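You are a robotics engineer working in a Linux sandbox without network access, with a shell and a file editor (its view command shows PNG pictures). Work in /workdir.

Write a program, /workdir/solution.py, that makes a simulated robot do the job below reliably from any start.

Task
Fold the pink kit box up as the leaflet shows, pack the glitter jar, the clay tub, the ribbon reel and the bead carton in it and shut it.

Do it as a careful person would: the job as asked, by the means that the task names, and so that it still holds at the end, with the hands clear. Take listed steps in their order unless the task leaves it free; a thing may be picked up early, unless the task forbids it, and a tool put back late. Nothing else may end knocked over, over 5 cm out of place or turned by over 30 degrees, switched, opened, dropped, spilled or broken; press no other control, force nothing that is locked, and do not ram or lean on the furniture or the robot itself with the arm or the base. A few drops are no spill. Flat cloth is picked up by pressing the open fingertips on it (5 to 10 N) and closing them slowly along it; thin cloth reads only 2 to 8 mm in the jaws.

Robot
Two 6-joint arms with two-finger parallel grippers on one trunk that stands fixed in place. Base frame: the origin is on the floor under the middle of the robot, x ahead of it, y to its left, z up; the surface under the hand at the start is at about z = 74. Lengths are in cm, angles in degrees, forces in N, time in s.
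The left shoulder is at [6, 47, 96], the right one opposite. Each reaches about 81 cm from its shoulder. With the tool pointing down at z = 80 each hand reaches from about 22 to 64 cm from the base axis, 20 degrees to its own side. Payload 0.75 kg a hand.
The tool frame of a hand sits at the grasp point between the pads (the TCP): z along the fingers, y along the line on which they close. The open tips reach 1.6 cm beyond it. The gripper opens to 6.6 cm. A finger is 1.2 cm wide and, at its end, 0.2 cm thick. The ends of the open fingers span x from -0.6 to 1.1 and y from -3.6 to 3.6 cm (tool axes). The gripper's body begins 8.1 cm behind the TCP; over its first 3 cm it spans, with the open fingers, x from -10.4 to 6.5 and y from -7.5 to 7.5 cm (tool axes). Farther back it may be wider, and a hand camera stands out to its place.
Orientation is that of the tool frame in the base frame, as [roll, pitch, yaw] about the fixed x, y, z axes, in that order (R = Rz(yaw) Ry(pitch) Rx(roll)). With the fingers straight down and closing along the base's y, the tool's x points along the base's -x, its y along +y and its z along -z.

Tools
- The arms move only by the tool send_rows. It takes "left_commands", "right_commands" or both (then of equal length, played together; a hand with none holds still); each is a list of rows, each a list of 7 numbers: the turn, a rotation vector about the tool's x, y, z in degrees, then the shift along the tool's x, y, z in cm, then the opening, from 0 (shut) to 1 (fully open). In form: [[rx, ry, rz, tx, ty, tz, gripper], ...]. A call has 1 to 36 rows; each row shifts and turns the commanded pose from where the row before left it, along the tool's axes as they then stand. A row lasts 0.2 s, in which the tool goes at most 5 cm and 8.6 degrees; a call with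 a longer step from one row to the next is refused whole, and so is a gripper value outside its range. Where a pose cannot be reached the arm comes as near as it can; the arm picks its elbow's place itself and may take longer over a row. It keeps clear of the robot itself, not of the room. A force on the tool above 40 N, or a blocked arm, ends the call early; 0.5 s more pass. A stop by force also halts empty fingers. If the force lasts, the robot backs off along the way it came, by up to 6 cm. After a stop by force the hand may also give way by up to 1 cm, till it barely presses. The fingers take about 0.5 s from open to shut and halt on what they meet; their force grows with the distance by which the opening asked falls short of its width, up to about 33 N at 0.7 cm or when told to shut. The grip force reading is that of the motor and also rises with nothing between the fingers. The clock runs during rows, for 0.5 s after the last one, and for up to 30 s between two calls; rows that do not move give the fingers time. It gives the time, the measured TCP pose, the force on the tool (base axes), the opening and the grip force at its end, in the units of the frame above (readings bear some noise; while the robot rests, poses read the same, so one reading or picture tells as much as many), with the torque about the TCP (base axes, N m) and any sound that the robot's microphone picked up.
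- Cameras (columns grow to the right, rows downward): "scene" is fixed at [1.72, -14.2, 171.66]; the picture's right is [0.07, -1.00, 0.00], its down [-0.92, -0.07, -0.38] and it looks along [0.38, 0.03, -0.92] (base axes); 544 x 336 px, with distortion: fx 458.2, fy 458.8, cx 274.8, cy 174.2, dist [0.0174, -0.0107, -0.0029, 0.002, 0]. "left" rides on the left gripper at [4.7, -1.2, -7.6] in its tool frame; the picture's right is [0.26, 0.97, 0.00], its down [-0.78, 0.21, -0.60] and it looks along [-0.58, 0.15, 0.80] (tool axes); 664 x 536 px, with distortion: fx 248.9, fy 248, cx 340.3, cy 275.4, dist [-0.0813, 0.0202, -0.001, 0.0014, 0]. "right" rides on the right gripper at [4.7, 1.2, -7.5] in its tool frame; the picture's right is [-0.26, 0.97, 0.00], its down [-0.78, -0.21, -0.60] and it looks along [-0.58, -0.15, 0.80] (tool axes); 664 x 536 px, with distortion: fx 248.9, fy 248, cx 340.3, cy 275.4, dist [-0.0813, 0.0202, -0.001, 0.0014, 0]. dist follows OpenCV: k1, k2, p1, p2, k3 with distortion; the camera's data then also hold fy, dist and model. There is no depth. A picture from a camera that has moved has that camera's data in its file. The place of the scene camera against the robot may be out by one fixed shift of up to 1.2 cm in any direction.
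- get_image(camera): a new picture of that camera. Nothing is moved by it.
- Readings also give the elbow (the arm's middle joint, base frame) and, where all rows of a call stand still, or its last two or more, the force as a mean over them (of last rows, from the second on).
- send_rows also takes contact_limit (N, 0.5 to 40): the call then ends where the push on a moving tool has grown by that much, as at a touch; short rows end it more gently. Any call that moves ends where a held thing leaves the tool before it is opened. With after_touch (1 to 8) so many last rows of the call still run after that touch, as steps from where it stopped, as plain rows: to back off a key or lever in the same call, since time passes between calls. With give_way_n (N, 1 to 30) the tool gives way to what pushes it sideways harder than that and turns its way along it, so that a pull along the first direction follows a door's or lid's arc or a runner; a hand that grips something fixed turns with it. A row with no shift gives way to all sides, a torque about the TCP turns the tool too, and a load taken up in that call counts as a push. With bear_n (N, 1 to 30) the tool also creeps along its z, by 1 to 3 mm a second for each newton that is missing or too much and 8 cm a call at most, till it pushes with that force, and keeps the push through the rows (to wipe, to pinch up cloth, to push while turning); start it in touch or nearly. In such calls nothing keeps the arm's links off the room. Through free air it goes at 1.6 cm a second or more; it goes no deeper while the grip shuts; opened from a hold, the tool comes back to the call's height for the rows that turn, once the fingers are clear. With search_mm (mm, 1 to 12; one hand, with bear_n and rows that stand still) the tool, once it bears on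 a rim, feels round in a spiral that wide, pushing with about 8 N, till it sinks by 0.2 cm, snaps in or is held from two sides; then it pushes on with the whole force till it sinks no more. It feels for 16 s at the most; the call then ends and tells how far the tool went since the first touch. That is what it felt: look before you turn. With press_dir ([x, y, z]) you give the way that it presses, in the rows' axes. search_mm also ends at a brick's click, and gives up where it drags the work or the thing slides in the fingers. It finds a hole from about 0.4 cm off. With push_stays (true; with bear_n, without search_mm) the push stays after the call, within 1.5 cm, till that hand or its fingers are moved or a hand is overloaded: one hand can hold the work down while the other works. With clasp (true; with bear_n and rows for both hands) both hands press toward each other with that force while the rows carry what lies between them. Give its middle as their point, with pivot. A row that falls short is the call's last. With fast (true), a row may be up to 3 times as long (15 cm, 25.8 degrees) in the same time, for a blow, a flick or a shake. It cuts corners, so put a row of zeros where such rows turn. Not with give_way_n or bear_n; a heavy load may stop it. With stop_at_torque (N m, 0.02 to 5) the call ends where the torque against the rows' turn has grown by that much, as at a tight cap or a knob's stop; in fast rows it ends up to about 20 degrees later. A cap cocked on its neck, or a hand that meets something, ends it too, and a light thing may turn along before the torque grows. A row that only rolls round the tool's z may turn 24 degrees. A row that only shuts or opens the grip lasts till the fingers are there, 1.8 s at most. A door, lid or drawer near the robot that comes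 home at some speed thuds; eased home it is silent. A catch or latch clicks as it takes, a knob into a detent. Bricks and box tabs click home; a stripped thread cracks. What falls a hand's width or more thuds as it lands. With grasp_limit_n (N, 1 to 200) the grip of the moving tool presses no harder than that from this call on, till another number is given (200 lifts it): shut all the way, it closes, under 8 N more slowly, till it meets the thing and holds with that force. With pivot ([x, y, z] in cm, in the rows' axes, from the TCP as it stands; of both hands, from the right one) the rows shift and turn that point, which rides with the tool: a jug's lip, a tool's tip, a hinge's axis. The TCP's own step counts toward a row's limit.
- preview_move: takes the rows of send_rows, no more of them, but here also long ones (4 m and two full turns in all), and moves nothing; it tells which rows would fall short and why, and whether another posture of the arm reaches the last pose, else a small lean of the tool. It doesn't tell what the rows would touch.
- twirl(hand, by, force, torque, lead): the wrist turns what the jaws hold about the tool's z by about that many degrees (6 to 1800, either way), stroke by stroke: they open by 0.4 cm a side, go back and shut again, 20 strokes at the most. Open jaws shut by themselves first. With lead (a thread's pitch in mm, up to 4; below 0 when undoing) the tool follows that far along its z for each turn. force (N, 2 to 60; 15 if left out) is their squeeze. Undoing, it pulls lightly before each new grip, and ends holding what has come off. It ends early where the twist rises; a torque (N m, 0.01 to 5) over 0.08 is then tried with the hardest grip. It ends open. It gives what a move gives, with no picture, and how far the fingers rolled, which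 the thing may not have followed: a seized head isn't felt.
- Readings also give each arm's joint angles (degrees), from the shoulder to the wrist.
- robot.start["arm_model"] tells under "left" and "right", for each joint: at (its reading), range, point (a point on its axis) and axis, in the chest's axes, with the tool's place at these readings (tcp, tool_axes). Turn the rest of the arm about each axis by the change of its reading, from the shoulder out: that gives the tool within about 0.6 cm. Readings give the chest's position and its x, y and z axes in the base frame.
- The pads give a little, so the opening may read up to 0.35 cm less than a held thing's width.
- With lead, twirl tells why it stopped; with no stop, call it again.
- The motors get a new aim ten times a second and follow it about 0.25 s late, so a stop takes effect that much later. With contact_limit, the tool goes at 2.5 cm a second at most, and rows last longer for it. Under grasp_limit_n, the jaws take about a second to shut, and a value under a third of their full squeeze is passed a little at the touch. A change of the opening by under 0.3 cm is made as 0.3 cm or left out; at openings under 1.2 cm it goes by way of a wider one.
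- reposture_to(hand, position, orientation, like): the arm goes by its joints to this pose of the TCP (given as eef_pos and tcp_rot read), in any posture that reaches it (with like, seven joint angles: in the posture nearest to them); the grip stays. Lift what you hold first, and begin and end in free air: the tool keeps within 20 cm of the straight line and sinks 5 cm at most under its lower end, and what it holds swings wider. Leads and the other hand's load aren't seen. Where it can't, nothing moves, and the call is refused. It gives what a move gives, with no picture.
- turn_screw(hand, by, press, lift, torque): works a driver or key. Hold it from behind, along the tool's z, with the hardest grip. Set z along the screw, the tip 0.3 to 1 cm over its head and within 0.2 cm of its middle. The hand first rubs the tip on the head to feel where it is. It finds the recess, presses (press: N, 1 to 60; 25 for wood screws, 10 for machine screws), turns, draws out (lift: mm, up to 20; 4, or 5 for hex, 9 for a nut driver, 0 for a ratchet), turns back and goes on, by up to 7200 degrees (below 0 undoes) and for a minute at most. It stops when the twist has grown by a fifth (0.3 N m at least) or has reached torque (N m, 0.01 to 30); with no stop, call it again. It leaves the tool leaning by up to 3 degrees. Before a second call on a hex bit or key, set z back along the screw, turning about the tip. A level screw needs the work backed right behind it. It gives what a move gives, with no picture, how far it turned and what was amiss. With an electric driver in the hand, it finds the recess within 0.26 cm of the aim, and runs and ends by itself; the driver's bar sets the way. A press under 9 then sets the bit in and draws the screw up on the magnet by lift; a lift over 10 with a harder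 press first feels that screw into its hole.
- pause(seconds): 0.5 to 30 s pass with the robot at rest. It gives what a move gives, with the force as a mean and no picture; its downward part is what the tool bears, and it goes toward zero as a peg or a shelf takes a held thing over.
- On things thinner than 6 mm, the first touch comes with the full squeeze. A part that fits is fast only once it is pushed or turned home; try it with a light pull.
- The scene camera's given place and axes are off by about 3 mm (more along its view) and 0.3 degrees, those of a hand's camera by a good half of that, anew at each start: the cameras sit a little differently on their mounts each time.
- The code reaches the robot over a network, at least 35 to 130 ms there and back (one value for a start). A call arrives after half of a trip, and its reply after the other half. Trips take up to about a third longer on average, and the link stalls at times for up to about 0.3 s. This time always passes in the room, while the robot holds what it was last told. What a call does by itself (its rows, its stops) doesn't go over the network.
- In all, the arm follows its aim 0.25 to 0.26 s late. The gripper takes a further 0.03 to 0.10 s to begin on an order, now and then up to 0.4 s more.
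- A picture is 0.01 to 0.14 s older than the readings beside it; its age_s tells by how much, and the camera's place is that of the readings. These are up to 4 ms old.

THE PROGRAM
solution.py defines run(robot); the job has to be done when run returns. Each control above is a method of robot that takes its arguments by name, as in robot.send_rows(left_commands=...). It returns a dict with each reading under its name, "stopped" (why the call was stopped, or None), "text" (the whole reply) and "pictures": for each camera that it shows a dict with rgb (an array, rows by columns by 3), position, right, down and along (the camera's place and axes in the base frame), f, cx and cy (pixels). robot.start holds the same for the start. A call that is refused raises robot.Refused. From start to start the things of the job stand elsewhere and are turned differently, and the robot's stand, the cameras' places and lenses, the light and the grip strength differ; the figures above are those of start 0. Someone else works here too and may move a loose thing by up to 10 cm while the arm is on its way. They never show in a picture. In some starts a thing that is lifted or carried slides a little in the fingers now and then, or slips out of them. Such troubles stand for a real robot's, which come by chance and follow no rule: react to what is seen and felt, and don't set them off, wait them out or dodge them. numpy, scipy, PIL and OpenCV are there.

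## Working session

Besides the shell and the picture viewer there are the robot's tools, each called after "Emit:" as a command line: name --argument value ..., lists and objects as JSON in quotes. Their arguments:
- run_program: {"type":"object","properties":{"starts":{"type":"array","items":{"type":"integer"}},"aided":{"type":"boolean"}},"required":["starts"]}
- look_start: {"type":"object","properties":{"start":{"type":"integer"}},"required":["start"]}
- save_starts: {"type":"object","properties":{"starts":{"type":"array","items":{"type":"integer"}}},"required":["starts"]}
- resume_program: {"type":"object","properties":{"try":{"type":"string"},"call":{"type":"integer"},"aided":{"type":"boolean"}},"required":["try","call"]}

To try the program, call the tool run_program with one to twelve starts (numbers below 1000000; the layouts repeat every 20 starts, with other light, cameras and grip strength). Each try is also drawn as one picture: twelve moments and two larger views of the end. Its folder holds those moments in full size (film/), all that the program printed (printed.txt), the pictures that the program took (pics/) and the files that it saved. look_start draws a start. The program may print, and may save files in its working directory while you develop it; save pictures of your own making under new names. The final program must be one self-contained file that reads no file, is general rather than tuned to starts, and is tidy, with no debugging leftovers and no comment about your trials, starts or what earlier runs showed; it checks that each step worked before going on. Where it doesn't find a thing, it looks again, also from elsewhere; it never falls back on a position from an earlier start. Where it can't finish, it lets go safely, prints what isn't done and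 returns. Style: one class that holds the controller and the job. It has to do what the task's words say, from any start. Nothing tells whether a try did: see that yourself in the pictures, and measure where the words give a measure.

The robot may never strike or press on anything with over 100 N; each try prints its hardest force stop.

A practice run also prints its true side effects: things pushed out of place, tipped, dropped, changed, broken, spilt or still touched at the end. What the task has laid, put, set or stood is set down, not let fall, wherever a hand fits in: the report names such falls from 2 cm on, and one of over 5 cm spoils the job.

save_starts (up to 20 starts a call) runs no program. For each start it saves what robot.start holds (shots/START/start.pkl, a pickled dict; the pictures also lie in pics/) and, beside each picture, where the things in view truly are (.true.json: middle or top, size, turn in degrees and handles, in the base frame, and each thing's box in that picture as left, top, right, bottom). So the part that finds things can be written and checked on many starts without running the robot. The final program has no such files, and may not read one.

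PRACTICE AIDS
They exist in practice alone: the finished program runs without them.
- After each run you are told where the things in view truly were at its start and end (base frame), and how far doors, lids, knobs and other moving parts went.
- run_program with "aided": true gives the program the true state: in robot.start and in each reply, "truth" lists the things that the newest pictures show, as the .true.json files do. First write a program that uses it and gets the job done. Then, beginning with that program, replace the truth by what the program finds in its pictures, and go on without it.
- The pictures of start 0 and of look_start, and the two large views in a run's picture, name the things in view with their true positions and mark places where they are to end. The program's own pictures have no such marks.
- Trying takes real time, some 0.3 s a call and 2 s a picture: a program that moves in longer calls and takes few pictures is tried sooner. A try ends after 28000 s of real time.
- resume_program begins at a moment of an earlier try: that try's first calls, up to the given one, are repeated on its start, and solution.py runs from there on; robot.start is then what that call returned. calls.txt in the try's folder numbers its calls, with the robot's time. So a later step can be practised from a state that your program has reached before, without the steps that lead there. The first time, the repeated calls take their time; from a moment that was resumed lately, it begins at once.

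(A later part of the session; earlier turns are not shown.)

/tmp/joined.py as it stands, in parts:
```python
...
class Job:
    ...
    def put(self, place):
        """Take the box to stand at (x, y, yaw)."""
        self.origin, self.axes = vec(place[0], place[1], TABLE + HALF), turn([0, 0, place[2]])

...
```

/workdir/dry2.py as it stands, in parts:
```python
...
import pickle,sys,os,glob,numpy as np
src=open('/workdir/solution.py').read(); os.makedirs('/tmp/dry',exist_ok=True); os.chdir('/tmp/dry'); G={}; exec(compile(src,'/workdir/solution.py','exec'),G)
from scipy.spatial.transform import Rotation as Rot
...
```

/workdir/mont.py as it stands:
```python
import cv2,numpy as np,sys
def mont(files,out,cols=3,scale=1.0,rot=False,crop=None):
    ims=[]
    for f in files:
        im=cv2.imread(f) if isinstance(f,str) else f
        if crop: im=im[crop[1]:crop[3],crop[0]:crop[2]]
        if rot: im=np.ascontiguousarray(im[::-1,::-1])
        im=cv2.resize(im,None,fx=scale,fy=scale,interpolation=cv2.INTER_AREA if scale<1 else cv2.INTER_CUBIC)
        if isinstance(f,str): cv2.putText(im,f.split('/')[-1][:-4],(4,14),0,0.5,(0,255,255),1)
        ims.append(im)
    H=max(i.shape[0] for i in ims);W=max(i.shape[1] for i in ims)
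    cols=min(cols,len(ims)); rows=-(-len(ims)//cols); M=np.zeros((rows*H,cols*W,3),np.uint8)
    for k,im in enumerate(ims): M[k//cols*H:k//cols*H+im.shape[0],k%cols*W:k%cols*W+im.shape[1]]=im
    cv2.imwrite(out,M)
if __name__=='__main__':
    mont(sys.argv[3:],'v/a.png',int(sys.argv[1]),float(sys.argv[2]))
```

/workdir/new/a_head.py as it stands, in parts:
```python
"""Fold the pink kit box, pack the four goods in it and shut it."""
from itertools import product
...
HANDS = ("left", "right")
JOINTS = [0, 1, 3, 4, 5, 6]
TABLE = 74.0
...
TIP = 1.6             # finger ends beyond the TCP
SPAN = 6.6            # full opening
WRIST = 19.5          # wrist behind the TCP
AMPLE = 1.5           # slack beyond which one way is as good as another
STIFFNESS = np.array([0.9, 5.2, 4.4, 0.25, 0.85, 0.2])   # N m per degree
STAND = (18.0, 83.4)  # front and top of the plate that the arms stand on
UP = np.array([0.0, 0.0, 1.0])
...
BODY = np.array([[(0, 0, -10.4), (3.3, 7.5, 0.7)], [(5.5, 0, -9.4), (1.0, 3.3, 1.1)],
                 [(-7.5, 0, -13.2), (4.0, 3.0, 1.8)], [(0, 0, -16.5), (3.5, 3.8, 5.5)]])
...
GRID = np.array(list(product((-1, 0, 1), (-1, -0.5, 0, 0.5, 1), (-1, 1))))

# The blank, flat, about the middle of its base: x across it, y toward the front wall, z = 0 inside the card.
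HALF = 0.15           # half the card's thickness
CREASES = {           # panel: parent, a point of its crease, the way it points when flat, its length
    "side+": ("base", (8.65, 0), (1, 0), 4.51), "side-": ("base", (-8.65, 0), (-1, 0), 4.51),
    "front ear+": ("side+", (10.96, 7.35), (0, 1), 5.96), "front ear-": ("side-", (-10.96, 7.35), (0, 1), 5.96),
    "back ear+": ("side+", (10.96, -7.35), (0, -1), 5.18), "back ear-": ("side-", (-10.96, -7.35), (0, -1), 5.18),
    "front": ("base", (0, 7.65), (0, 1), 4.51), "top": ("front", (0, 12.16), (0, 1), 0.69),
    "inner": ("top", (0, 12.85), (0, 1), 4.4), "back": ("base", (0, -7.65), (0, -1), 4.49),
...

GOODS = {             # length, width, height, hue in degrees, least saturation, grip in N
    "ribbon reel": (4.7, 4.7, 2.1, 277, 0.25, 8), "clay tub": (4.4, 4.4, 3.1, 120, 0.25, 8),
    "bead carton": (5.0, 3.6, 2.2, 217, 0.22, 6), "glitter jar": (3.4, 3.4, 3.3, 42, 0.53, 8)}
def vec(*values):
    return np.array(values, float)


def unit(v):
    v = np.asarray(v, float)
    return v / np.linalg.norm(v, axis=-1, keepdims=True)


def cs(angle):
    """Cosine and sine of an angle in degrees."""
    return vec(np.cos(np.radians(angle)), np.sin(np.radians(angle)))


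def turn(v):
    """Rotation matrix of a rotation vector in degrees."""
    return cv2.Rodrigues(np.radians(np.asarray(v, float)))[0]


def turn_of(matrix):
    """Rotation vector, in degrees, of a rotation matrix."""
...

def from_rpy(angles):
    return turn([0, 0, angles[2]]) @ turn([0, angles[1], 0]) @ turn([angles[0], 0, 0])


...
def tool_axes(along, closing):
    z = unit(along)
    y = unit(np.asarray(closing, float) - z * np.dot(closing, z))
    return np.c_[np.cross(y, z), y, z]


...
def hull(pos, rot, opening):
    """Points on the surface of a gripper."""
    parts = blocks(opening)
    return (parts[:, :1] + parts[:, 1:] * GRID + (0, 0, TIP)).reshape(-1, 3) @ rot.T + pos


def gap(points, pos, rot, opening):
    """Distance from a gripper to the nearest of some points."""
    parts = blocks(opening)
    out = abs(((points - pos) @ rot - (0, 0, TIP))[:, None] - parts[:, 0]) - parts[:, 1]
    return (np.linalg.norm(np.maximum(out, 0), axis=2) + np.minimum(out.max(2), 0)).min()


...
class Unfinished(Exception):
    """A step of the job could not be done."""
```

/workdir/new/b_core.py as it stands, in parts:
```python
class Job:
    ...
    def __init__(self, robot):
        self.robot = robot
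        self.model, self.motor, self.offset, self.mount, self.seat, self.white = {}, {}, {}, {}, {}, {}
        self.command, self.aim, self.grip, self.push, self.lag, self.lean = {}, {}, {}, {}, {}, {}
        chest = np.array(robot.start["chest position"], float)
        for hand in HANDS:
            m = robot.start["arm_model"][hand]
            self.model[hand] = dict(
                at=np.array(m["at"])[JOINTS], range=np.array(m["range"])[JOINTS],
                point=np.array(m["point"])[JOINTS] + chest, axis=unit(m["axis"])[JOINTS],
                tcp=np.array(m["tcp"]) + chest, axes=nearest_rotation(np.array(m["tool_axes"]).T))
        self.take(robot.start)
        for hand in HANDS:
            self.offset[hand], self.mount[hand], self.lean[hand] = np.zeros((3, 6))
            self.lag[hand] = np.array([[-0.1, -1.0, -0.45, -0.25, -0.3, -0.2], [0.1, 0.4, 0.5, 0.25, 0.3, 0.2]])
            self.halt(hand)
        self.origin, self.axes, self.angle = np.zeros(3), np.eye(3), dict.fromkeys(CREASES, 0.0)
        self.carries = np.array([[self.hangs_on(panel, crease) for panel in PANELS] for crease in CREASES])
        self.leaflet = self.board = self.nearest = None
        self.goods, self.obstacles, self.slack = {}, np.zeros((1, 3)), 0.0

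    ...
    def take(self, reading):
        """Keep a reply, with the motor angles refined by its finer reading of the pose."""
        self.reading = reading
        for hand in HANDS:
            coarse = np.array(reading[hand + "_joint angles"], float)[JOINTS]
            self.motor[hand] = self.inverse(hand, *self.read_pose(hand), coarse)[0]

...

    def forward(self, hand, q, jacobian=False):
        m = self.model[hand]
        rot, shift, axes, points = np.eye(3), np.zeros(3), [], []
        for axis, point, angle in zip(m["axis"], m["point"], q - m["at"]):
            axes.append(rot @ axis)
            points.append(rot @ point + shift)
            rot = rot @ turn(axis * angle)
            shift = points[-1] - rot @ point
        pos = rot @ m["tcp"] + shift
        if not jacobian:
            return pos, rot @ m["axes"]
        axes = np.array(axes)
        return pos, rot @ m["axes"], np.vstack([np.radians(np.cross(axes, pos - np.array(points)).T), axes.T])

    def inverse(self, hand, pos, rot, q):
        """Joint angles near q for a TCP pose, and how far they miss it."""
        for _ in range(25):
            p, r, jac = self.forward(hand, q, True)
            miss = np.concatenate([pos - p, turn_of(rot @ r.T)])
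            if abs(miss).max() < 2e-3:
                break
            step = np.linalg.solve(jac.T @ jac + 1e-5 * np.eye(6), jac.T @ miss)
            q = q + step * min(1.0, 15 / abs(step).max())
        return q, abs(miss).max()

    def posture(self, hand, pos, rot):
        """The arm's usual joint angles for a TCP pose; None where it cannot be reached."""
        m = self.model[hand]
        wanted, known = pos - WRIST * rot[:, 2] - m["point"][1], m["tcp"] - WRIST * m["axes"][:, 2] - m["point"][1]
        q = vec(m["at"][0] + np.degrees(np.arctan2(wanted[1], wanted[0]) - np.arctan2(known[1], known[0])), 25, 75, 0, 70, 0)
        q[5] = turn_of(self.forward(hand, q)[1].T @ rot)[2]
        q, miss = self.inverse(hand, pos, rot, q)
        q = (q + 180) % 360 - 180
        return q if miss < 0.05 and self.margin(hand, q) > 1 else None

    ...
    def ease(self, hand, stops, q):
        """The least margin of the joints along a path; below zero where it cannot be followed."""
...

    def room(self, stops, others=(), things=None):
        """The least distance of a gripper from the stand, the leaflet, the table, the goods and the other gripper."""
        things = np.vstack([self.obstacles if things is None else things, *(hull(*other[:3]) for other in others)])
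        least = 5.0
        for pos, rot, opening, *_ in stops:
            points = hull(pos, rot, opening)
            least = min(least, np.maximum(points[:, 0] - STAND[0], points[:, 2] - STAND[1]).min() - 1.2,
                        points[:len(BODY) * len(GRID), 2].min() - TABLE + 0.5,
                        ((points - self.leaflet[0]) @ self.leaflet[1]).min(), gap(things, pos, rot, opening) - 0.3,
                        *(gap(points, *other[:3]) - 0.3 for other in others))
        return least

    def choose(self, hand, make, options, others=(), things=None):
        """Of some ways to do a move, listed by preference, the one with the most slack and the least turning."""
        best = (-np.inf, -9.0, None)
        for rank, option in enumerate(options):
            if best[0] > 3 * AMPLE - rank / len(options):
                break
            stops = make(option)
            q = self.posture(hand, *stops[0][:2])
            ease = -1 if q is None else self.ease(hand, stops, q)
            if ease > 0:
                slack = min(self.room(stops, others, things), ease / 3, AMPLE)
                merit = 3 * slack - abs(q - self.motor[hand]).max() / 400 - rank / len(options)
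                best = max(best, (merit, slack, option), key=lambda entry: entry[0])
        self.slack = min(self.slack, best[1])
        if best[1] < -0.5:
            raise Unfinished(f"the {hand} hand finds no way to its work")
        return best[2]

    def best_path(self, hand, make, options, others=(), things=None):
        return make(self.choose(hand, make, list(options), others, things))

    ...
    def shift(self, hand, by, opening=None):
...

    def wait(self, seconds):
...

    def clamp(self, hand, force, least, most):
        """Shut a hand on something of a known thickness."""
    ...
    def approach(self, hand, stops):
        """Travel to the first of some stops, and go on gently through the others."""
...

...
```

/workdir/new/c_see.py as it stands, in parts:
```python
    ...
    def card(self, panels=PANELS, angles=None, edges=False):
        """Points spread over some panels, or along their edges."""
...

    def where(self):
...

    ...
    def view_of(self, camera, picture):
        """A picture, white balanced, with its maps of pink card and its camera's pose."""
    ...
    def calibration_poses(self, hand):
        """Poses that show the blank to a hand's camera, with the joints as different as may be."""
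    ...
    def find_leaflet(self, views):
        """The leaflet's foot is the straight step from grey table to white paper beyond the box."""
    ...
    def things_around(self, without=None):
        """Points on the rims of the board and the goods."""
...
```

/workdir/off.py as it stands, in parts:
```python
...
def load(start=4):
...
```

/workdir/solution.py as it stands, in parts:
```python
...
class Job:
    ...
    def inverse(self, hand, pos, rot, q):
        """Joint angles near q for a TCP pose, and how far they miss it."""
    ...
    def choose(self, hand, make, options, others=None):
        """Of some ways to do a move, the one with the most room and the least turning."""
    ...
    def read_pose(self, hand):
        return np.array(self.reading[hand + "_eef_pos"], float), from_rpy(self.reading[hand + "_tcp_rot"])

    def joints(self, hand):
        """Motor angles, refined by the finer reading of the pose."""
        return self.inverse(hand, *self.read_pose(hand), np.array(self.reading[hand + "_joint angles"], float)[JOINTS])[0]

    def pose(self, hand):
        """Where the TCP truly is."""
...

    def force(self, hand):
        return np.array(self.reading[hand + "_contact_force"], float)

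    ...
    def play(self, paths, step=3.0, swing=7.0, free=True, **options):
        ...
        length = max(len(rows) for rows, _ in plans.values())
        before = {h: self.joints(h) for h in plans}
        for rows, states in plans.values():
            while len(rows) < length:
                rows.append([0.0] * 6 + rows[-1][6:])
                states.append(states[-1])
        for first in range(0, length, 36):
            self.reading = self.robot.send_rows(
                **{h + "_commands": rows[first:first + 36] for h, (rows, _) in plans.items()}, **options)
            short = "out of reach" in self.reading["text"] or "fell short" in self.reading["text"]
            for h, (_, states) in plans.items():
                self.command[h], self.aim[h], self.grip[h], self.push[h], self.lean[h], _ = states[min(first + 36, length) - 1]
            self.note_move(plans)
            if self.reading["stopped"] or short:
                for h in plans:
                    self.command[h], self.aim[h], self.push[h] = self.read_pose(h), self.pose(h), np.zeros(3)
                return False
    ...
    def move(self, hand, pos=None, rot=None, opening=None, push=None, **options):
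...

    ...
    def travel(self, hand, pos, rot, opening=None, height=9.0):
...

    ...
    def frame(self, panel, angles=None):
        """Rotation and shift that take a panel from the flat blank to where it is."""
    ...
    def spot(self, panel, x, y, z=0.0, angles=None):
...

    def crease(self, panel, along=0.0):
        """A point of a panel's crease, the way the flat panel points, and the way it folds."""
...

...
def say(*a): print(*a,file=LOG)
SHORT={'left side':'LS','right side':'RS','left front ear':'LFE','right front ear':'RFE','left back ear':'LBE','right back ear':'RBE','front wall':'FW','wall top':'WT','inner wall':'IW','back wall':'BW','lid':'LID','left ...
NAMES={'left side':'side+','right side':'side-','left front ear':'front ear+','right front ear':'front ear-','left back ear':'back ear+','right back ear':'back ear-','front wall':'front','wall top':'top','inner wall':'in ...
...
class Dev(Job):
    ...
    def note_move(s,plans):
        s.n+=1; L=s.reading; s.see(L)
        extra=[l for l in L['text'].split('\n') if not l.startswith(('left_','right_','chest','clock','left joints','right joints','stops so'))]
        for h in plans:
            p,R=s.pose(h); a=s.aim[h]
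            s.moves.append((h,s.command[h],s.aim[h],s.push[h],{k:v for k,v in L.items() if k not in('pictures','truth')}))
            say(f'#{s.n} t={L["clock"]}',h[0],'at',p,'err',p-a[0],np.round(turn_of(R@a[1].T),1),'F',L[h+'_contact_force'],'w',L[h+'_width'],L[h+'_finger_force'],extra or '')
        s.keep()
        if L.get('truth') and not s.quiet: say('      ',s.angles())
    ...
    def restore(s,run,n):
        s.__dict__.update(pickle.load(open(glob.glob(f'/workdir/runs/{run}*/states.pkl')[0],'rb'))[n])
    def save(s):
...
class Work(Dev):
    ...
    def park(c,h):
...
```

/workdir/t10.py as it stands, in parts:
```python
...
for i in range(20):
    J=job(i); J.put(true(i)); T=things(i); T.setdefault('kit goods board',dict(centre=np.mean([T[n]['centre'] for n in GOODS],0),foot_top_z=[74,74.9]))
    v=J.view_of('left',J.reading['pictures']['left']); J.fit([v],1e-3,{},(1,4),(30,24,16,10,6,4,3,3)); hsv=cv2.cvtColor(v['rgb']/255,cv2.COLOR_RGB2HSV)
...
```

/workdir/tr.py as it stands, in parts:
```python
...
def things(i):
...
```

```bash
cd /workdir/new && cat > d_steps.py <<'E'

    # ---------------------------------------------------------------- putting the box where the hands can work on it

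    def clearance(self):
        """How far the box is from all that it must not touch."""
        points = self.card(edges=True)
        apart = np.maximum(points[:, None] - self.obstacles, (-np.inf, -np.inf, 0))
        return min(np.linalg.norm(apart, axis=2).min() - 1.0, ((points - self.leaflet[0]) @ self.leaflet[1]).min() - 1.2,
                   np.maximum(points[:, 0] - STAND[0] - 1, TABLE + 2 - points[:, 2]).min())

    def place_for(self, plan, usual):
        """The place nearest to a usual one at which a plan has slack; None if the box is best left where it is."""
        here, best, hopeless = self.where(), (-np.inf, None), []
        grid = np.array(list(product(np.arange(np.ceil(self.nearest), 48, 1.5), np.arange(-29, 0, 1.5), range(-42, 43, 6))))
        weights, tried = vec(1, 1, 0.2), 0
        for place in [None, *grid[np.argsort(np.linalg.norm((grid - usual) * weights, axis=1))]]:
            if place is not None and any(np.linalg.norm((place - other) * weights) < reach for other, reach in hopeless):
                continue
            self.put(here if place is None else place)
            self.slack, tried = min(AMPLE, self.clearance() + 1), tried + 0.02
            if place is not None and self.slack < 1:
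                continue
            try:
                plan()
            except Unfinished:
                self.slack = min(self.slack, -1)
            merit, tried = self.slack + (0.45 if place is None else -tried / 200), tried + 1
            best = max(best, (merit, place), key=lambda entry: entry[0])
            hopeless.append((here if place is None else place, np.clip(2.5 - 2 * self.slack, 1.6, 3.5)))
            if merit > 0.9 or tried > 60:
                break
        self.put(here)
        return best[1]

    def arrange(self, plan, usual):
        """Move the box till a plan fits, and give that plan."""
        for _ in range(3):
            place = self.place_for(plan, usual)
            if place is None or np.linalg.norm((place - self.where()) * (1, 1, 0.2)) < 0.8:
                break
            self.slide_box(place)
            self.survey()
        return plan()

    def along_route(self, place, pose):
        """The poses that go with the box on its way to a place, round the board if that is in the way."""
        here = self.where()

        def route(detour, measure):
            results = []
            for s in np.linspace(0, 1, 7):
                self.put(here + s * (place - here) - (0, detour * np.sin(np.pi * s), 0))
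                results.append(measure())
            self.put(here)
            return results

        return route(max((0, 2, 4), key=lambda detour: min(0, *route(detour, self.clearance)[1:-1]) - 0.01 * detour), pose)

    def slide_box(self, place):
        """Slide the box by its front wall or, before it has one, with two finger ends pressed on its base."""
        if self.locked():
            hand, make = "left", lambda o: self.along_route(place, lambda: self.front_hold(*o))
            path = self.best_path(hand, make, HOLDS)
            self.take_hold(path[0])
        else:
            def fingers(flip, y):
                return self.spot("base", 0, y, HALF + TIP), tool_axes(-UP, self.axes[:, 0] * flip), 6.0, -12 * UP

            hand, make = "right", lambda o: self.along_route(place, lambda: fingers(*o))
            path = self.best_path(hand, make, product((1, -1), (-3, -1)))
            pos, rot, opening, _ = path[0]
            self.approach(hand, [(pos + 4 * UP, rot, opening), (pos + 0.6 * UP, rot, opening), path[0]])
        self.play({hand: path[1:]}, step=1, swing=3)
        self.put(place)
        self.move(hand, opening=max(3.0, self.grip[hand]))
        self.shift(hand, 5 * UP)

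    def plan_pin(self, hand, tips, force, others, leans=(20, 30, 40)):
        """Stops that end with a hand's shut fingers pressing on one of some points, out of the other hand's way."""
        def make(option):
            lean, tip, swivel, roll = option
            away = turn(UP * swivel * (1 if hand == "left" else -1)) @ unit((self.model[hand]["point"][1] - tips[tip]) * (1, 1, 0))
            rot = tool_axes(-UP * cs(lean)[0] - away * cs(lean)[1], away) @ turn(UP * roll)
            pos = tips[tip] - rot[:, 2] * TIP + UP * (0.6 * abs(rot[2, 0]) + 0.2 * abs(rot[2, 1]))
            return [(pos + 5 * UP, rot, 0.0), (pos + 0.6 * UP, rot, 0.0), (pos, rot, 0.0, -force * UP)]

        return self.best_path(hand, make, product(leans, range(len(tips)), (0, -30), range(0, 360, 45)), others)

    def unpin(self, hand):
        self.shift(hand, -6 * self.aim[hand][1][:, 2] + 3 * UP)

    def repeat(self, task, done, act, loose, tries):
        """Do a step and look at what came of it, till it is done."""
        trouble = "it did not take"
        for attempt in range(tries):
            if done():
                return
            try:
                act(attempt)
            except Unfinished as reason:
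                trouble = reason
                for hand in HANDS:
                    self.let_go(hand)
            self.survey(loose)
        if not done():
            raise Unfinished(f"could not {task}: {trouble}")

    # ---------------------------------------------------------------- the sides

    def astride(self, panel, along, flip):
        """Poses across a crease, by the end of the inner finger: outward and up from the crease, leaning inward."""
        point, out, up = self.crease(panel, along)

        def at(x, z, lean, width, opening=None, press=0):
            rot = turn(np.cross(out, up) * lean) @ tool_axes(-up, out * flip)
            pos = point + out * x + up * z + rot @ vec(0, flip * width / 2, -TIP)
            return pos, rot, width if opening is None else opening, -up * press

        return at

    def prise(self, panel, attempt):
        """Get a first side off the table: one finger sinks into the slit beside its back ear, so the hand can roll it up."""
        hand, along, tilt = "right", (-8.8, -9.6)[attempt // 3 % 2], (0, 0.8, -0.8, 0, 1.6, -1.6)[attempt % 6]

        def plan():
            return self.choose(hand, lambda f: [self.astride(panel, along, f)(*s) for s in ((-0.65, 3, -7, 5.9), (0.3, 0, 44, 4))], (1, -1))

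        flip = self.arrange(plan, (35, -14, 0))
        at, (point, out, _) = self.astride(panel, along, flip), self.crease(panel, along)

        def outer(x, z, lean, width, opening=None, press=0, inward=0):
            pos, rot, opening, push = at(*vec(x, z) - width * cs(lean + tilt), lean + tilt, width, opening, press)
            return pos, rot, opening, push - out * inward

        def edge():
            pos, rot = self.pose(hand)
            return (pos + rot @ vec(0, flip * self.width(hand) / 2, TIP) - point) @ out

        self.approach(hand, [outer(4.95, 3, -3, 5.6)[:3], outer(4.95, 0.4, -3, 5.6)[:3]])
        self.move(hand, *outer(4.95, -HALF, -2.6, 5.6, press=8))
        self.move(hand, *outer(edge(), -HALF, -3, 4.9, 4.3, press=8), grasp_limit_n=5)
        self.move(hand, *outer(edge(), -HALF, -7, self.width(hand), press=5, inward=1.5))
        self.move(hand, *outer(edge(), -HALF, -7, 4.08, press=5, inward=1.5), grasp_limit_n=22)
        self.move(hand, *outer(edge(), -HALF, 0.7, 4.08, press=12, inward=2), swing=3)
        self.move(hand, *outer(edge(), -HALF, 0.7, 3.9, 3.1, press=12))
        if self.width(hand) < 3.6:
            raise Unfinished("the finger did not find the slit")
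        slit = edge() - 4.0

        def rolled(angle, opening=3.1, press=10, lift=0):
            return at(slit + 0.3 * cs(angle)[1], lift - HALF + 0.3 * cs(angle)[1], angle, 4.0, opening, press)

        self.play({hand: [rolled(angle) for angle in (11, 22, 33, 44)]}, swing=3)
        self.wait(5)
        self.move(hand, *rolled(20, press=2))
        self.play({hand: [rolled(20, 5.0, 0, 0.2), rolled(20, 5.0, 0, 1), rolled(8, 5.0, 0, 4)]})
        self.angle[panel] = 18.0

    def stroke(self, panel):
        """Bend a raised side farther: one finger holds the base down while the other draws the side's edge over."""
        hand, length, first = "right", CREASES[panel][3], self.angle[panel]

        def edge(angle):
            return length * cs(angle) + HALF * cs(angle - 90)

        inner, hook = vec(-min(6.05 - edge(first)[0], 4.0), HALF), edge(first)[1] + HALF
        bends, lean, unhooked = [], -3.0, None
        for angle in np.arange(first, 142, 6.0):
            reach = edge(angle) - inner
            if unhooked is None and angle - lean > 58:
                unhooked = angle, lean
            if unhooked is None:
                lean = np.degrees(np.arctan2(reach[1], reach[0]) - np.arcsin(min(1, hook / np.linalg.norm(reach))))
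            else:
                lean = np.interp(angle, [unhooked[0], max(unhooked[0] + 1, 115)], [unhooked[1], 32])
            if lean > 38 or angle > 112 and inner[0] > -3:
                break
            if angle - 90 < lean - 4.5:
                width = reach @ cs(lean) - 0.08 * reach @ cs(lean + 90)
            else:
                width = (HALF - inner @ cs(angle - 90)) / (cs(lean) @ cs(angle - 90))
            bends.append((*inner, lean, width, width - np.interp(angle, [20, 60], [0.5, 0.15]), 16))
        above = inner[0], 5.5, -3, SPAN

        def plan():
            return self.choose(hand, lambda f: [self.astride(panel, 0, f)(*s) for s in [above, (*inner, -3, SPAN)] + bends[::3] + bends[-1:]], (1, -1))

        flip = self.arrange(plan, (35, -14, 0) if panel == "side+" else (39, -14, -10))
        at = self.astride(panel, 0, flip)
        self.approach(hand, [at(*above)[:3], at(inner[0], 0.7, -3, SPAN)[:3], at(*inner, -3, SPAN, press=16)])
        path = [at(*bend) for bend in bends]
        self.move(hand, *path[0], step=0.1, grasp_limit_n=12)
        self.play({hand: path[1:]})
        self.wait(6)
        back = [(pos, rot, opening + 0.3, 0.6 * push) for pos, rot, opening, push in path[::-1][:int(0.6 * len(path)):2]]
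        self.play({hand: back + [at(*inner, 10, 6.5, press=3), at(inner[0], 1, 8, 6.5), at(inner[0], 5.5, 3, 6.5)]})
        self.angle[panel] = 0.63 * (first + 6 * len(bends) - 22)

    def hoist(self, panel, tips, top, usual):
        """Start a flat panel's crease: the left hand pins the panel, and the right turns the box up by its far side."""
        def make(option):
            lean, flip = option
            point, out, up = self.crease(panel)
            point, axis, (rot, _) = point - HALF * UP, np.cross(up, out), self.frame("side+")
            grip = tool_axes(turn(rot[:, 2] * lean) @ -rot[:, 0], rot[:, 2] * flip)
            pos = self.spot("side+", 10.76, -4) - grip[:, 2] * TIP
            return [(pos + 4 * rot[:, 0], grip, 3.0), (pos, grip, 3.0)] + [
                (point + turn(axis * a) @ (pos - point), turn(axis * a) @ grip, 0.0) for a in np.linspace(0, top, 7)]

        def plan():
            path = self.best_path("right", make, product((-15, -30), (1, -1)))
            return path, self.plan_pin("left", [self.spot(panel, *tip, HALF) for tip in tips], 14, path[1::3] + path[-1:])

        path, pin = self.arrange(plan, usual)
        self.park("right")
        self.approach("left", pin)
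        self.approach("right", path[:2])
        self.clamp("right", 25, 0.08, 0.6)
        self.play({"right": path[3:]}, swing=5)
        self.wait(5)
        self.play({"right": path[-2:4:-1]}, swing=5)
        self.unpin("left")
        self.play({"right": path[4:1:-1]}, swing=5)
        self.move("right", opening=2.5)
        self.move("right", *path[0][:2])
        self.angle[panel] = 23.0

    def raise_side(self, panel):
        def act(attempt):
            if self.angle[panel] > 9:
                self.stroke(panel)
            elif panel == "side-":
                self.hoist(panel, [(-9.9, 4.5)], 45, (39.5, -14, -10))
            else:
                self.prise(panel, attempt)

        self.repeat("raise a side", lambda: self.angle[panel] > 77, act, {panel: (0, 96)}, 18)

    # ---------------------------------------------------------------- the ears and the front wall

    def fold_ear(self, panel):
        """Take an ear by its faces and roll it in, far enough that it springs back to square."""
        side, sign = "side" + panel[-1], 1 if panel[-1] == "+" else -1
        y = 11.65 if "front" in panel else -11.25

        def at(flip, angle, opening, lift=0):
            rot, _ = self.frame(panel, {panel: angle, side: max(self.angle[side], 85)})
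            grip = tool_axes(-sign * rot[:, 0], rot[:, 2] * flip)
            return self.spot(panel, sign * (11.4 + lift), y, 0, {panel: angle}) - grip[:, 2] * TIP, grip, opening

        def make(flip):
            first = self.angle[panel]
            return [at(flip, first, 2.6, 4), at(flip, first, 2.6)] + [at(flip, a, 0.0) for a in np.linspace(first, 148, 11)]

        def plan():
            flip = self.choose("right", make, (1, -1))
            tips = [self.spot("inner", x * sign, 16, HALF) for x in (-6, 0, 6)]
            return flip, self.plan_pin("left", tips, 10, make(flip)[::2], (10, 20, 30))

        def act(_):
            flip, pin = self.arrange(plan, (36, -17, 0))
            path = make(flip)
            self.park("right")
            self.approach("left", pin)
            self.approach("right", path[:2])
            self.clamp("right", 15, 0.08, 0.6)
            self.play({"right": path[3:]}, swing=8)
            self.wait(7)
            self.play({"right": [at(flip, a, 0.0) for a in (134, 120, 105, 90)]}, swing=8)
            self.move("right", opening=2.0)
            self.move("right", *at(flip, 90, 2.0, 4))
            self.unpin("left")
            self.angle[panel] = 88.0

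        self.repeat("fold an ear in", lambda: self.angle[panel] > 68, act, {panel: (0, 102)}, 4)
E
cat > e_run.py <<'E'

    def locked(self):
        return self.angle["front"] > 80 and self.angle["top"] + self.angle["inner"] > 160

    def work(self):
        for panel in ("side+", "side-"):
            self.raise_side(panel)
        for panel in ("back ear+", "front ear+", "back ear-", "front ear-"):
            self.fold_ear(panel)


def run(robot):
    job = Job(robot)
    job.calibrate()
    job.work()
E
cat >> a_head.py <<'E'
E
python3 - <<'E'
s=open('a_head.py').read()
s=s.replace("\nGOODS = {","HOLDS = list(product((0, -4), (0, 10, 20, 30), (1, -1)))   # ways to hold the front wall: place along it, lean, flip\n\nGOODS = {")
open('a_head.py','w').write(s)
E
cat > z_dev.py <<'E'


import pickle, os, copy, glob, time, traceback
np.set_printoptions(precision=2,suppress=True,linewidth=200)
LOG=open('log.txt','w',buffering=1)
def say(*a): print(*a,file=LOG)
NAMES={'left side':'side+','right side':'side-','left front ear':'front ear+','right front ear':'front ear-','left back ear':'back ear+','right back ear':'back ear-','front wall':'front','wall top':'top','inner wall':'inner','back wall':'back','lid':'lid','left lid wing':'wing+','right lid wing':'wing-','lid flap':'flap'}
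SHORT={'side+':'S+','side-':'S-','front ear+':'F+','front ear-':'F-','back ear+':'B+','back ear-':'B-','front':'FW','top':'WT','inner':'IW','back':'BW','lid':'LID','wing+':'W+','wing-':'W-','flap':'FL'}
class Proxy:
    def __init__(s,robot): s.r=robot; s.start=robot.start; s.Refused=robot.Refused; s.n=0; s.T={}; s.fresh=set(); s.job=None; s.shown={}; s.see(robot.start)
    def see(s,r):
        if 'truth' not in r: return
        s.fresh=set()
        for t in r['truth']:
            n=t['name'].replace('pink kit box ',''); n=NAMES.get(n,n); s.T[n]=t; s.fresh.add(n)
    def box(s):
        b=s.T.get('pink kit box'); return vec(*b['centre'][:2],(b['yaw']+360)%360-180) if b else np.zeros(3)
    def changes(s):
        now={SHORT[n]:round(t['now']) for n,t in s.T.items() if 'now' in t}; now['box']=tuple(np.round(s.box(),1).tolist()); now['tilt']=s.T.get('pink kit box',{}).get('tilt',0)
        for n in GOODS:
            if n in s.T: now[n.split()[1]]=tuple(s.T[n]['centre'])+(s.T[n]['tilt'],)
        out=[f'{k}={v}'.replace(' ','') for k,v in now.items() if v!=s.shown.get(k,0 if k in SHORT.values() or k=='tilt' else None)]; s.shown=now; return ' '.join(out)
    def send_rows(s,**k):
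        r=s.r.send_rows(**k); s.n+=1; s.see(r); s.last=[h for h in HANDS if h+'_commands' in k]; return r
    def pause(s,**k):
        r=s.r.pause(**k); s.n+=1; s.see(r); say(f'#{s.n} pause',s.changes()); return r
    def get_image(s,**k):
        r=s.r.get_image(**k); s.n+=1; s.see(r); return r
class Dev(Job):
    def __init__(s,robot):
        s.states={}; s.looks=[]; super().__init__(robot)
    def play(s,paths,**k):
        n=s.robot.n
        try: super().play(paths,**k)
        except Unfinished as e: say('!!',e); raise
        finally:
          L=s.reading; f=sys._getframe(1)
          while f.f_code.co_name in('move','shift','play'): f=f.f_back
          extra=[l for l in L['text'].split('\n') if 'heard' in l]
          for h in paths if s.robot.n>n else []:
            p,R=s.pose(h); a=s.aim[h]
            say(f'#{s.robot.n} {f.f_code.co_name}',h[0],np.round(p,1),'e',p-a[0],np.round(turn_of(R@a[1].T),1),'F',np.round(L[h+'_contact_force']).astype(int),'w',L[h+'_width'],L[h+'_finger_force'],*extra,'|',s.robot.changes())
    def snap(s,c):
        r=s.robot.get_image(camera=c); p=r['pictures'][c]; s.pics.append((s.robot.n,c,{k:v for k,v in p.items() if k!='rgb'},{k:v for k,v in s.reading.items() if k not in('pictures','truth')})); return s.view_of(c,p)
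    pics=[]
    def state(s): return copy.deepcopy({k:v for k,v in s.__dict__.items() if k not in('robot','reading','states','looks')})
    def look(s,loose=None,hands=HANDS):
        st=s.state(); s.pics=[]; t=time.process_time(); ok=super().look(loose,hands); P=s.robot; s.looks.append((P.n,st,loose,s.pics,copy.deepcopy(P.T),set(P.fresh))); s.pics=[]
        tr=lambda n:(f"/{P.T[n]['now']:.0f}"+'?'*(n not in P.fresh)) if n in P.T else ''
        say(f'#{P.n} LOOK','' if ok else 'BAD','%d %.2f'%s.match,np.round(s.where(),1),'err',np.round(s.where()-P.box(),1),*[f'{SHORT[n]}={a:.0f}{tr(n)}' for n,a in s.angle.items() if n in(loose or {}) or n in P.T and abs(a-P.T[n]['now'])>4],'t=%.0f'%s.reading['clock'])
        return ok
    def survey(s,*a,**k):
        super().survey(*a,**k); s.keep()
    def keep(s): s.states[s.robot.n]=s.state(),{k:v for k,v in s.robot.__dict__.items() if k in('n','T','shown')}
    def place_for(s,plan,usual):
        t=time.process_time(); p=super().place_for(plan,usual)
        if p is not None: say('PLACE',plan.__qualname__.split('.')[1],p,'slack %.1f'%s.slack,'%.0fs'%(time.process_time()-t))
        return p
    def let_go(s,h):
        if h=='left': say('TROUBLE',repr(sys.exc_info()[1]))
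        super().let_go(h)
    def adjust(s,v):
        m=super().adjust(v); say('CAL',len(v),np.round(m,1)); return m
    def calibrate(s):
        super().calibrate(); P=s.robot
        say('CAL',s.offset,'leaflet',s.leaflet[0],'board',s.board.mean(0),P.T.get('kit goods board',{}).get('centre'),*[np.round(f[:2]-P.T[n]['centre'][:2],1) for n,(f,y) in s.goods.items() if n in P.T])
import sys
FROM=None
def exp(c): c.work()
def run(robot):
    P=Proxy(robot)
    if FROM:
        st,ps=pickle.load(open(glob.glob(f'/workdir/runs/{FROM[0]}*/states.pkl')[0],'rb'))[FROM[1]]
        c=Dev.__new__(Dev); c.__dict__.update(st); P.__dict__.update(ps); c.robot=P; c.states={}; c.looks=[]; c.reading=robot.start
        if 'left_width' in robot.start: c.take(robot.start)
    else: c=Dev(P)
    try:
        if not FROM: c.calibrate()
        exp(c); say('DONE')
    except Unfinished as e: say('UNFINISHED',e)
    except Exception: say('CRASH',traceback.format_exc())
    finally: pickle.dump(c.states,open('states.pkl','wb')); pickle.dump(c.looks,open('looks.pkl','wb'))
E
cd /workdir; cat > mk <<'E'
#!/bin/bash
cd /workdir; cat new/[a-e]_*.py new/z_dev.py > solution.py; [ -n "$1" ] && cat $1 >> solution.py; python3 -m py_compile solution.py
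E
cat > dry.py <<'E'
# kinematic dry run: perfect belief, no pictures
import pickle,sys,os,time,numpy as np
from scipy.spatial.transform import Rotation as Rot
sys.path.insert(0,'/workdir'); import tr
src=open('/workdir/solution.py').read()
for st in map(int,sys.argv[1:]):
    os.chdir('/workdir'); start=pickle.load(open(f'shots/{st}/start.pkl','rb')); T=tr.things(st)
    os.makedirs(f'/tmp/dry/{st}',exist_ok=True); os.chdir(f'/tmp/dry/{st}'); G={}; exec(compile(src,'/workdir/solution.py','exec'),G); vec=G['vec']
    class R:
        Refused=Exception
        def __init__(s):
            s.start=start; s.r=dict(start); s.J=G['Job'](s); s.q=dict(s.J.motor); s.r['stopped']=None; s.r['text']=''
        def send_rows(s,**k):
            s.r=dict(s.r); n=0
            for h in ('left','right'):
                if h+'_commands' not in k: continue
                p=np.array(s.r[h+'_eef_pos'],float); M=G['from_rpy'](s.r[h+'_tcp_rot']); n=len(k[h+'_commands'])
                for row in k[h+'_commands']:
                    p=p+M@np.array(row[3:6]); M=M@G['turn'](row[:3]); s.q[h]=s.J.inverse(h,p,M,s.q[h])[0]
                s.r[h+'_eef_pos']=p; s.r[h+'_tcp_rot']=Rot.from_matrix(M).as_euler('xyz',degrees=True); s.r[h+'_width']=3.86 if abs(row[6]*6.6-3.1)<1e-6 else row[6]*6.6
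                s.r[h+'_joint angles']=np.insert(s.q[h],2,0)
            s.r['clock']+=n*.2+.5
            return s.r
        def pause(s,seconds): return s.r
    D=G['Dev']; b=T['pink kit box']
    def cal(s):
        for h in G['HANDS']: s.lag[h]*=0
        V={c:s.view_of(c,p) for c,p in start['pictures'].items()}; s.put((*b['centre'][:2],(b['yaw']+360)%360-180))
        s.fit([V['right']],1e-3,{},(3,5),(30,24,16,10,6,4,3,3)); s.find_leaflet([V['right']])
        s.goods={n:(vec(*T[n]['centre'][:2],74.9),T[n]['yaw']) for n in G['GOODS']}
        c=np.mean([f for f,y in s.goods.values()],0); s.board=G['cv2'].boxPoints((tuple(c[:2]),(17,20),T['clay tub']['yaw'])); s.obstacles=s.things_around()
        s.nearest=min(s.origin[0],max(s.origin[0]-11,29)); G['say']('CAL',s.where(),s.leaflet)
        for h in ('right','left'):
            s.park(G['HANDS'][h=='left'])
            for p in s.calibration_poses(h): s.travel(h,*p)
        s.survey()
    D.calibrate=cal; D.look=lambda s,*a,**k:True; D.clamp=lambda s,h,*a:s.move(h,opening=0); D.snap=lambda s,c:None; D.spot_good=lambda s,v,n:s.goods[n]
    t=time.time(); G['run'](R()); G['LOG'].close()
    print('==',st,'%.0fs'%(time.time()-t)); os.system("grep -v '^#' log.txt | uniq | cut -c1-150 | head -${N:-14}")
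E
./mk && python3 dry.py 4 1
```

```text
CAL [ 35.5 -13.9   0. ] (array([ 56. , -13.9,  74. ]), array([-0.91, -0.03,  0.41]))
PLACE stroke [ 39.5 -14.  -12. ] slack 1.5 0s
PLACE fold_ear [ 36.5 -17.    0. ] slack 1.5 1s
TROUBLE Unfinished('the left hand finds no way to its work')
UNFINISHED could not fold an ear in: the left hand finds no way to its work
Still running in the background as job /tmp/bash_jobs.1000/1323ccd37f76 (pid 6374)./workdir/solution.py:65: RuntimeWarning: invalid value encountered in divide
  return v / np.linalg.norm(v, axis=-1, keepdims=True)
/workdir/solution.py:65: RuntimeWarning: invalid value encountered in divide
  return v / np.linalg.norm(v, axis=-1, keepdims=True)
```

```bash
kill -- -$(cat /tmp/bash_jobs.1000/1323ccd37f76/pid); cd /workdir; cat /tmp/bash_jobs.1000/1323ccd37f76/stdout | tail -12; grep -v '^#' /tmp/dry/1/log.txt | head; tail -3 /tmp/dry/1/log.txt; grep -B6 -m1 TROUBLE /tmp/dry/4/log.txt
```

```text
CAL [ 35.5 -13.9   0. ] (array([ 56. , -13.9,  74. ]), array([-0.91, -0.03,  0.41]))
PLACE stroke [ 39.5 -14.  -12. ] slack 1.5 0s
PLACE fold_ear [ 36.5 -17.    0. ] slack 1.5 1s
TROUBLE Unfinished('the left hand finds no way to its work')
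UNFINISHED could not fold an ear in: the left hand finds no way to its work
CAL [ 34.8 -16.7 -19. ] (array([ 53.3, -16.7,  74. ]), array([-0.91,  0.05,  0.41]))
PLACE stroke [ 39.5 -14.  -12. ] slack 1.5 0s
PLACE fold_ear [ 36.5 -17.    0. ] slack 1.5 1s
TROUBLE Unfinished('the left hand finds no way to its work')
TROUBLE Unfinished('the left hand finds no way to its work')
TROUBLE Unfinished('the left hand finds no way to its work')
#193 let_go r [ 39.9 -23.8 103.4] e [ 0. -0.  0.] [ 0. -0. -0.] F [-1  1  1] w 6.6 0.1 | 
#194 travel l [29. 16. 95.] e [ 0.  0. -0.] [-0. -0.  0.] F [ 0  0 -1] w 6.6 0.1 | 
#195 travel r [ 39.2 -23.8  94.5] e [-0. -0. -0.] [0. 0. 0.] F [-1  1  1] w 6.6 0.1 | 
#166 act r [ 31.  -24.3  79.2] e [-0.  0. -0.] [-0.  0.  0.] F [0 1 0] w 0.0 0.0 | 
#167 act r [ 31.  -24.3  79.2] e [-0.  0. -0.] [-0.  0.  0.] F [0 1 0] w 2.0 0.0 | 
#168 act r [ 30.3 -24.3  83.1] e [0. 0. 0.] [ 0. -0. -0.] F [0 1 0] w 2.0 0.0 | 
#169 unpin l [41.7  0.1 84.8] e [-0.  0. -0.] [ 0.  0. -0.] F [ 0  0 -1] w 0.0 0.0 | 
#170 travel l [29. 16. 95.] e [-0.  0. -0.] [-0. -0.  0.] F [ 0  0 -1] w 6.6 0.0 | 
#171 travel r [ 39.3 -23.7  94.5] e [-0.  0. -0.] [ 0. -0. -0.] F [0 1 0] w 6.6 0.0 | 
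TROUBLE Unfinished('the left hand finds no way to its work')
```

```bash
cd /workdir/new; python3 - <<'E'
s=open('b_core.py').read()
s=s.replace('''point=np.array(m["point"])[JOINTS] + chest, axis=unit(m["axis"])[JOINTS],''','''point=np.array(m["point"])[JOINTS] + chest, axis=axes, skew=np.cross(np.eye(3), axes[:, None]),''')
s=s.replace('''            m = robot.start["arm_model"][hand]
''','''            m = robot.start["arm_model"][hand]
            axes = unit(np.array(m["axis"])[JOINTS])
''')
s=s.replace(s[s.index("    def forward("):s.index("    def inverse(")],'''    def forward(self, hand, q, jacobian=False):
        m = self.model[hand]
        angles = np.radians(q - m["at"])[:, None, None]
        rots = np.eye(3) + np.sin(angles) * m["skew"] + (1 - np.cos(angles)) * (m["skew"] @ m["skew"])
        for j in range(1, 6):
            rots[j] = rots[j - 1] @ rots[j]
        links = (rots @ (np.vstack([m["point"][1:], m["tcp"]]) - m["point"])[..., None])[..., 0]
        levers = np.cumsum(links[::-1], 0)[::-1]
        pose = m["point"][0] + levers[0], rots[5] @ m["axes"]
        if not jacobian:
            return pose
        slides = rots @ m["skew"] @ rots.transpose(0, 2, 1) @ levers[..., None]
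        return *pose, np.hstack([np.radians(slides), rots @ m["axis"][..., None]])[..., 0].T

''')
s=s.replace("        for _ in range(25):\n","        for _ in range(20):\n")
s=s.replace('''        q = vec(m["at"][0] + np.degrees''','''        if np.linalg.norm(wanted) > ARM:
            return None
        q = vec(m["at"][0] + np.degrees''')
open('b_core.py','w').write(s)
s=open('a_head.py').read()
s=s.replace("WRIST = 19.5          # wrist behind the TCP\n","WRIST = 19.5          # wrist behind the TCP\nARM = 65.0            # the wrist gets no farther from the shoulder\n")
s=s.replace('''    out = abs(((points - pos) @ rot - (0, 0, TIP))[:, None] - parts[:, 0]) - parts[:, 1]
    return (np.linalg.norm(np.maximum(out, 0), axis=2) + np.minimum(out.max(2), 0)).min()''','''    local = (points - pos) @ rot - (0, 0, TIP)
    local = local[(abs(local - (-2.5, 0, -11)) < (14, 12.5, 16)).all(1)]
    out = abs(local[:, None] - parts[:, 0]) - parts[:, 1]
    return (np.linalg.norm(np.maximum(out, 0), axis=2) + np.minimum(out.max(2), 0)).min(initial=5.0)''').replace('"""Distance from a gripper to the nearest of some points."""','"""Distance, up to 5 cm, from a gripper to the nearest of some points."""')
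open('a_head.py','w').write(s)
s=open('b_core.py').read()
s=s.replace(s[s.index("    def room("):s.index("    def choose(")],'''    def room(self, stops, others=(), things=None, floor=-np.inf):
        """The least distance of a gripper from the stand, the leaflet, the table, the goods and the other gripper."""
        least = 5.0
        for pos, rot, opening, *_ in stops[::-1]:
            points = hull(pos, rot, opening)
            least = min(least, np.maximum(points[:, 0] - STAND[0], points[:, 2] - STAND[1]).min() - 1.2,
                        points[:len(BODY) * len(GRID), 2].min() - TABLE + 0.5,
                        ((points - self.leaflet[0]) @ self.leaflet[1]).min(),
                        gap(self.obstacles if things is None else things, pos, rot, opening) - 0.3)
            for other in others:
                if least < floor:
                    return least
                least = min(least, gap(points, *other[:3]) - 0.3, gap(hull(*other[:3]), pos, rot, opening) - 0.3)
        return least

''')
s=s.replace("self.room(stops, others, things), ease / 3, AMPLE)","self.room(stops, others, things, best[1] - 0.1), ease / 3, AMPLE)")
open('b_core.py','w').write(s)
s=open('d_steps.py').read()
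s=s.replace("(0, -30), range(0, 360, 45))","(0, -30, -60), range(0, 360, 45))")
open('d_steps.py','w').write(s)
E
cd ..; python3 - <<'E'
from vt import *
J=job(4); m=J.model['left']; print(m['point'],m['tcp'], np.linalg.norm(m['tcp']-m['point'][4]), np.linalg.norm(m['point'][2]-m['point'][1]),np.linalg.norm(m['point'][4]-m['point'][2]),m['range'])
q=J.motor['left']; p,r,jac=J.forward('left',q,True); print(p,J.reading['left_eef_pos'])
for j in range(6): d=np.eye(6)[j]*1e-3; p2,r2=J.forward('left',q+d); print(abs(np.r_[p2-p,turn_of(r2@r.T)]*1e3-jac[:,j]).max(),end=' ')
t=time.time(); [J.forward('left',q,True) for _ in range(1000)]; print(time.time()-t)
E
./mk && timeout 300 python3 dry.py 4 1
```

```text
[[  5.99  47.01  91.2 ]
 [  5.99  47.01  96.01]
 [ 13.12  38.25 124.43]
 [ 25.75  22.74 124.94]
 [ 32.06  14.99 125.19]
 [ 31.96  15.11 114.72]] [ 31.88  15.23 105.22] 19.972253252950704 30.582199070701247 30.005479499584737 [[-175.  175.]
 [-104.   70.]
 [   2.  178.]
 [-175.  175.]
 [-105.  126.]
 [-175.  175.]]
[ 31.89  15.23 105.21] [31.89, 15.23, 105.21]
4.840381972515129e-06 4.841820666276475e-06 3.505561538774682e-06 3.038756309628742e-06 3.041588425581332e-06 1.3459476438384358e-09 0.040485382080078125
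CAL [ 35.5 -13.9   0. ] (array([ 56. , -13.9,  74. ]), array([-0.91, -0.03,  0.41]))
PLACE stroke [ 39.5 -14.  -12. ] slack 1.5 0s
PLACE fold_ear [ 36.5 -17.    0. ] slack 1.5 0s
PLACE fold_ear [ 36.5 -17.   18. ] slack -2.8 27s
DONE
CAL [ 34.8 -16.7 -19. ] (array([ 53.3, -16.7,  74. ]), array([-0.91,  0.05,  0.41]))
PLACE stroke [ 39.5 -14.  -12. ] slack 1.5 0s
PLACE fold_ear [ 36.5 -17.    0. ] slack 1.5 0s
PLACE fold_ear [ 32. -11. -36.] slack -1.8 26s
DONE
== 4 61s
== 1 32s
```

```bash
cd /workdir; sed -i 's/^WRIST = 19.5 /WRIST = 20.0 /; s/^ARM = 65.0 /ARM = 61.0 /' new/a_head.py; python3 - <<'E'
s=open('new/z_dev.py').read()
s=s.replace('''        if p is not None: say('PLACE',plan.__qualname__.split('.')[1],p,'slack %.1f'%s.slack,'%.0fs'%(time.process_time()-t))
''','''        t=time.process_time()-t
        if p is not None or t>5 or s.slack<.5:
            here=s.where(); s.put(here if p is None else p); s.why=[]
            try: plan()
            except Unfinished: pass
            say('PLACE',plan.__qualname__.split('.')[1],p,'clear %.1f'%s.clearance(),*s.why,'%.0fs'%t); s.put(here); s.why=None
''')
s=s.replace("    def let_go(s,h):","""    why=None
    def choose(s,h,make,options,others=(),things=None):
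        if s.why is None: return super().choose(h,make,options,others,things)
        try: o=super().choose(h,make,options,others,things)
        except Unfinished: s.why.append(h[0]+':none'); raise
        st=make(o); H=[hull(*x[:3]) for x in st]; P=np.vstack(H)
        T=dict(ease=s.ease(h,st,s.posture(h,*st[0][:2]))/3,stand=np.maximum(P[:,0]-STAND[0],P[:,2]-STAND[1]).min()-1.2,leaf=((P-s.leaflet[0])@s.leaflet[1]).min(),goods=min(gap(s.obstacles if things is None else things,*x[:3]) for x in st)-.3,all=s.room(st,others,things)+.01)
        k=min(T,key=T.get); s.why.append(f'{h[0]}:{o} {k} {T[k]:.1f}'.replace(', ',',')); return o
    def let_go(s,h):""")
open('new/z_dev.py','w').write(s)
E
./mk && timeout 300 python3 dry.py 4; grep chose runs/028_start4/log.txt
```

```text
CAL [ 35.5 -13.9   0. ] (array([ 56. , -13.9,  74. ]), array([-0.91, -0.03,  0.41]))
PLACE stroke [ 39.5 -14.  -12. ] clear 1.5 r:1 stand 1.8 0s
PLACE fold_ear [ 36.5 -17.    0. ] clear 5.0 r:-1 ease 2.0 l:(20,0,0,0) all 2.2 0s
PLACE fold_ear [ 36.5 -17.   18. ] clear 0.3 r:-1 stand -0.2 l:(30,0,-60,270) all 0.0 28s
PLACE fold_ear None clear 0.3 r:-1 stand -0.2 l:(30,0,-60,270) all 0.0 28s
DONE
== 4 64s
TRIAL   chose right -1 room -2.4 ease 17
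TRIAL   chose right 1 room 2.5 ease 30
TRIAL   chose right -1 room 2.4 ease 7
TRIAL   chose left (1, 0, 20, 0) room 2.0 ease 28
TRIAL   chose right 1 room 1.3 ease 30
TRIAL   chose right -1 room 1.3 ease 30
TRIAL   chose left (2, -60, 30, 225) room 0.5 ease 9
```

```bash
cd /workdir; cat > t11.py <<'E'
from vt import *
J=job(4); J.put((36.5,-17,0)); J.leaflet=vec(56,-14,74),unit([-1,0,.45]); J.angle.update({'side+':80,'side-':82})
for panel in ("back ear+", "front ear+", "back ear-", "front ear-"):
  side, sign = "side" + panel[-1], 1 if panel[-1] == "+" else -1
  y = 11.65 if "front" in panel else -11.25
  for flip in (1,-1):
    qs=[];B=[]
    for a in (0,74,148):
        rot,_=J.frame(panel,{panel:a,side:85}); g=tool_axes(-sign*rot[:,0],rot[:,2]*flip); p=J.spot(panel,sign*11.4,y,0,{panel:a})-g[:,2]*TIP
        q=J.posture('right',p,g); qs.append(None if q is None else np.round(q[[3,4,5]])); B.append(round(J.room([(p,g,0.)]),1))
    print(panel,flip,'bracket','out' if -g[:,0]@rot[:,1]*np.sign(y)>0 else 'in',*qs,B)
E
python3 t11.py
```

```text
back ear+ 1 bracket in [  2.  56. -67.] [ 3. 54. 12.] [ 3. 58. 89.] [np.float64(4.7), np.float64(4.7), np.float64(4.7)]
back ear+ -1 bracket out [  3.  56. 113.] [   3.   54. -168.] [  3.  58. -90.] [np.float64(4.7), np.float64(4.7), np.float64(4.7)]
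front ear+ 1 bracket out [  4.  82. -46.] [   4.   69. -120.] [  4.  65. 161.] [np.float64(4.7), np.float64(4.7), np.float64(4.7)]
front ear+ -1 bracket in [  4.  82. 134.] [ 4. 69. 60.] [  4.  65. -19.] [np.float64(4.7), np.float64(4.7), np.float64(4.7)]
back ear- 1 bracket out [ -8.  27. 140.] [-6. 33. 64.] [-7. 35. -2.] [np.float64(1.3), np.float64(3.9), np.float64(1.5)]
back ear- -1 bracket in [ -8.  27. -40.] [  -6.   32. -116.] None [np.float64(1.3), np.float64(3.1), np.float64(1.5)]
front ear- 1 bracket in [ -6.  50. 158.] [  -6.   49. -134.] [ -6.  42. -60.] [np.float64(1.3), np.float64(3.2), np.float64(1.6)]
front ear- -1 bracket out [ -6.  50. -22.] [-6. 49. 46.] [ -6.  42. 119.] [np.float64(1.3), np.float64(4.3), np.float64(1.6)]
```

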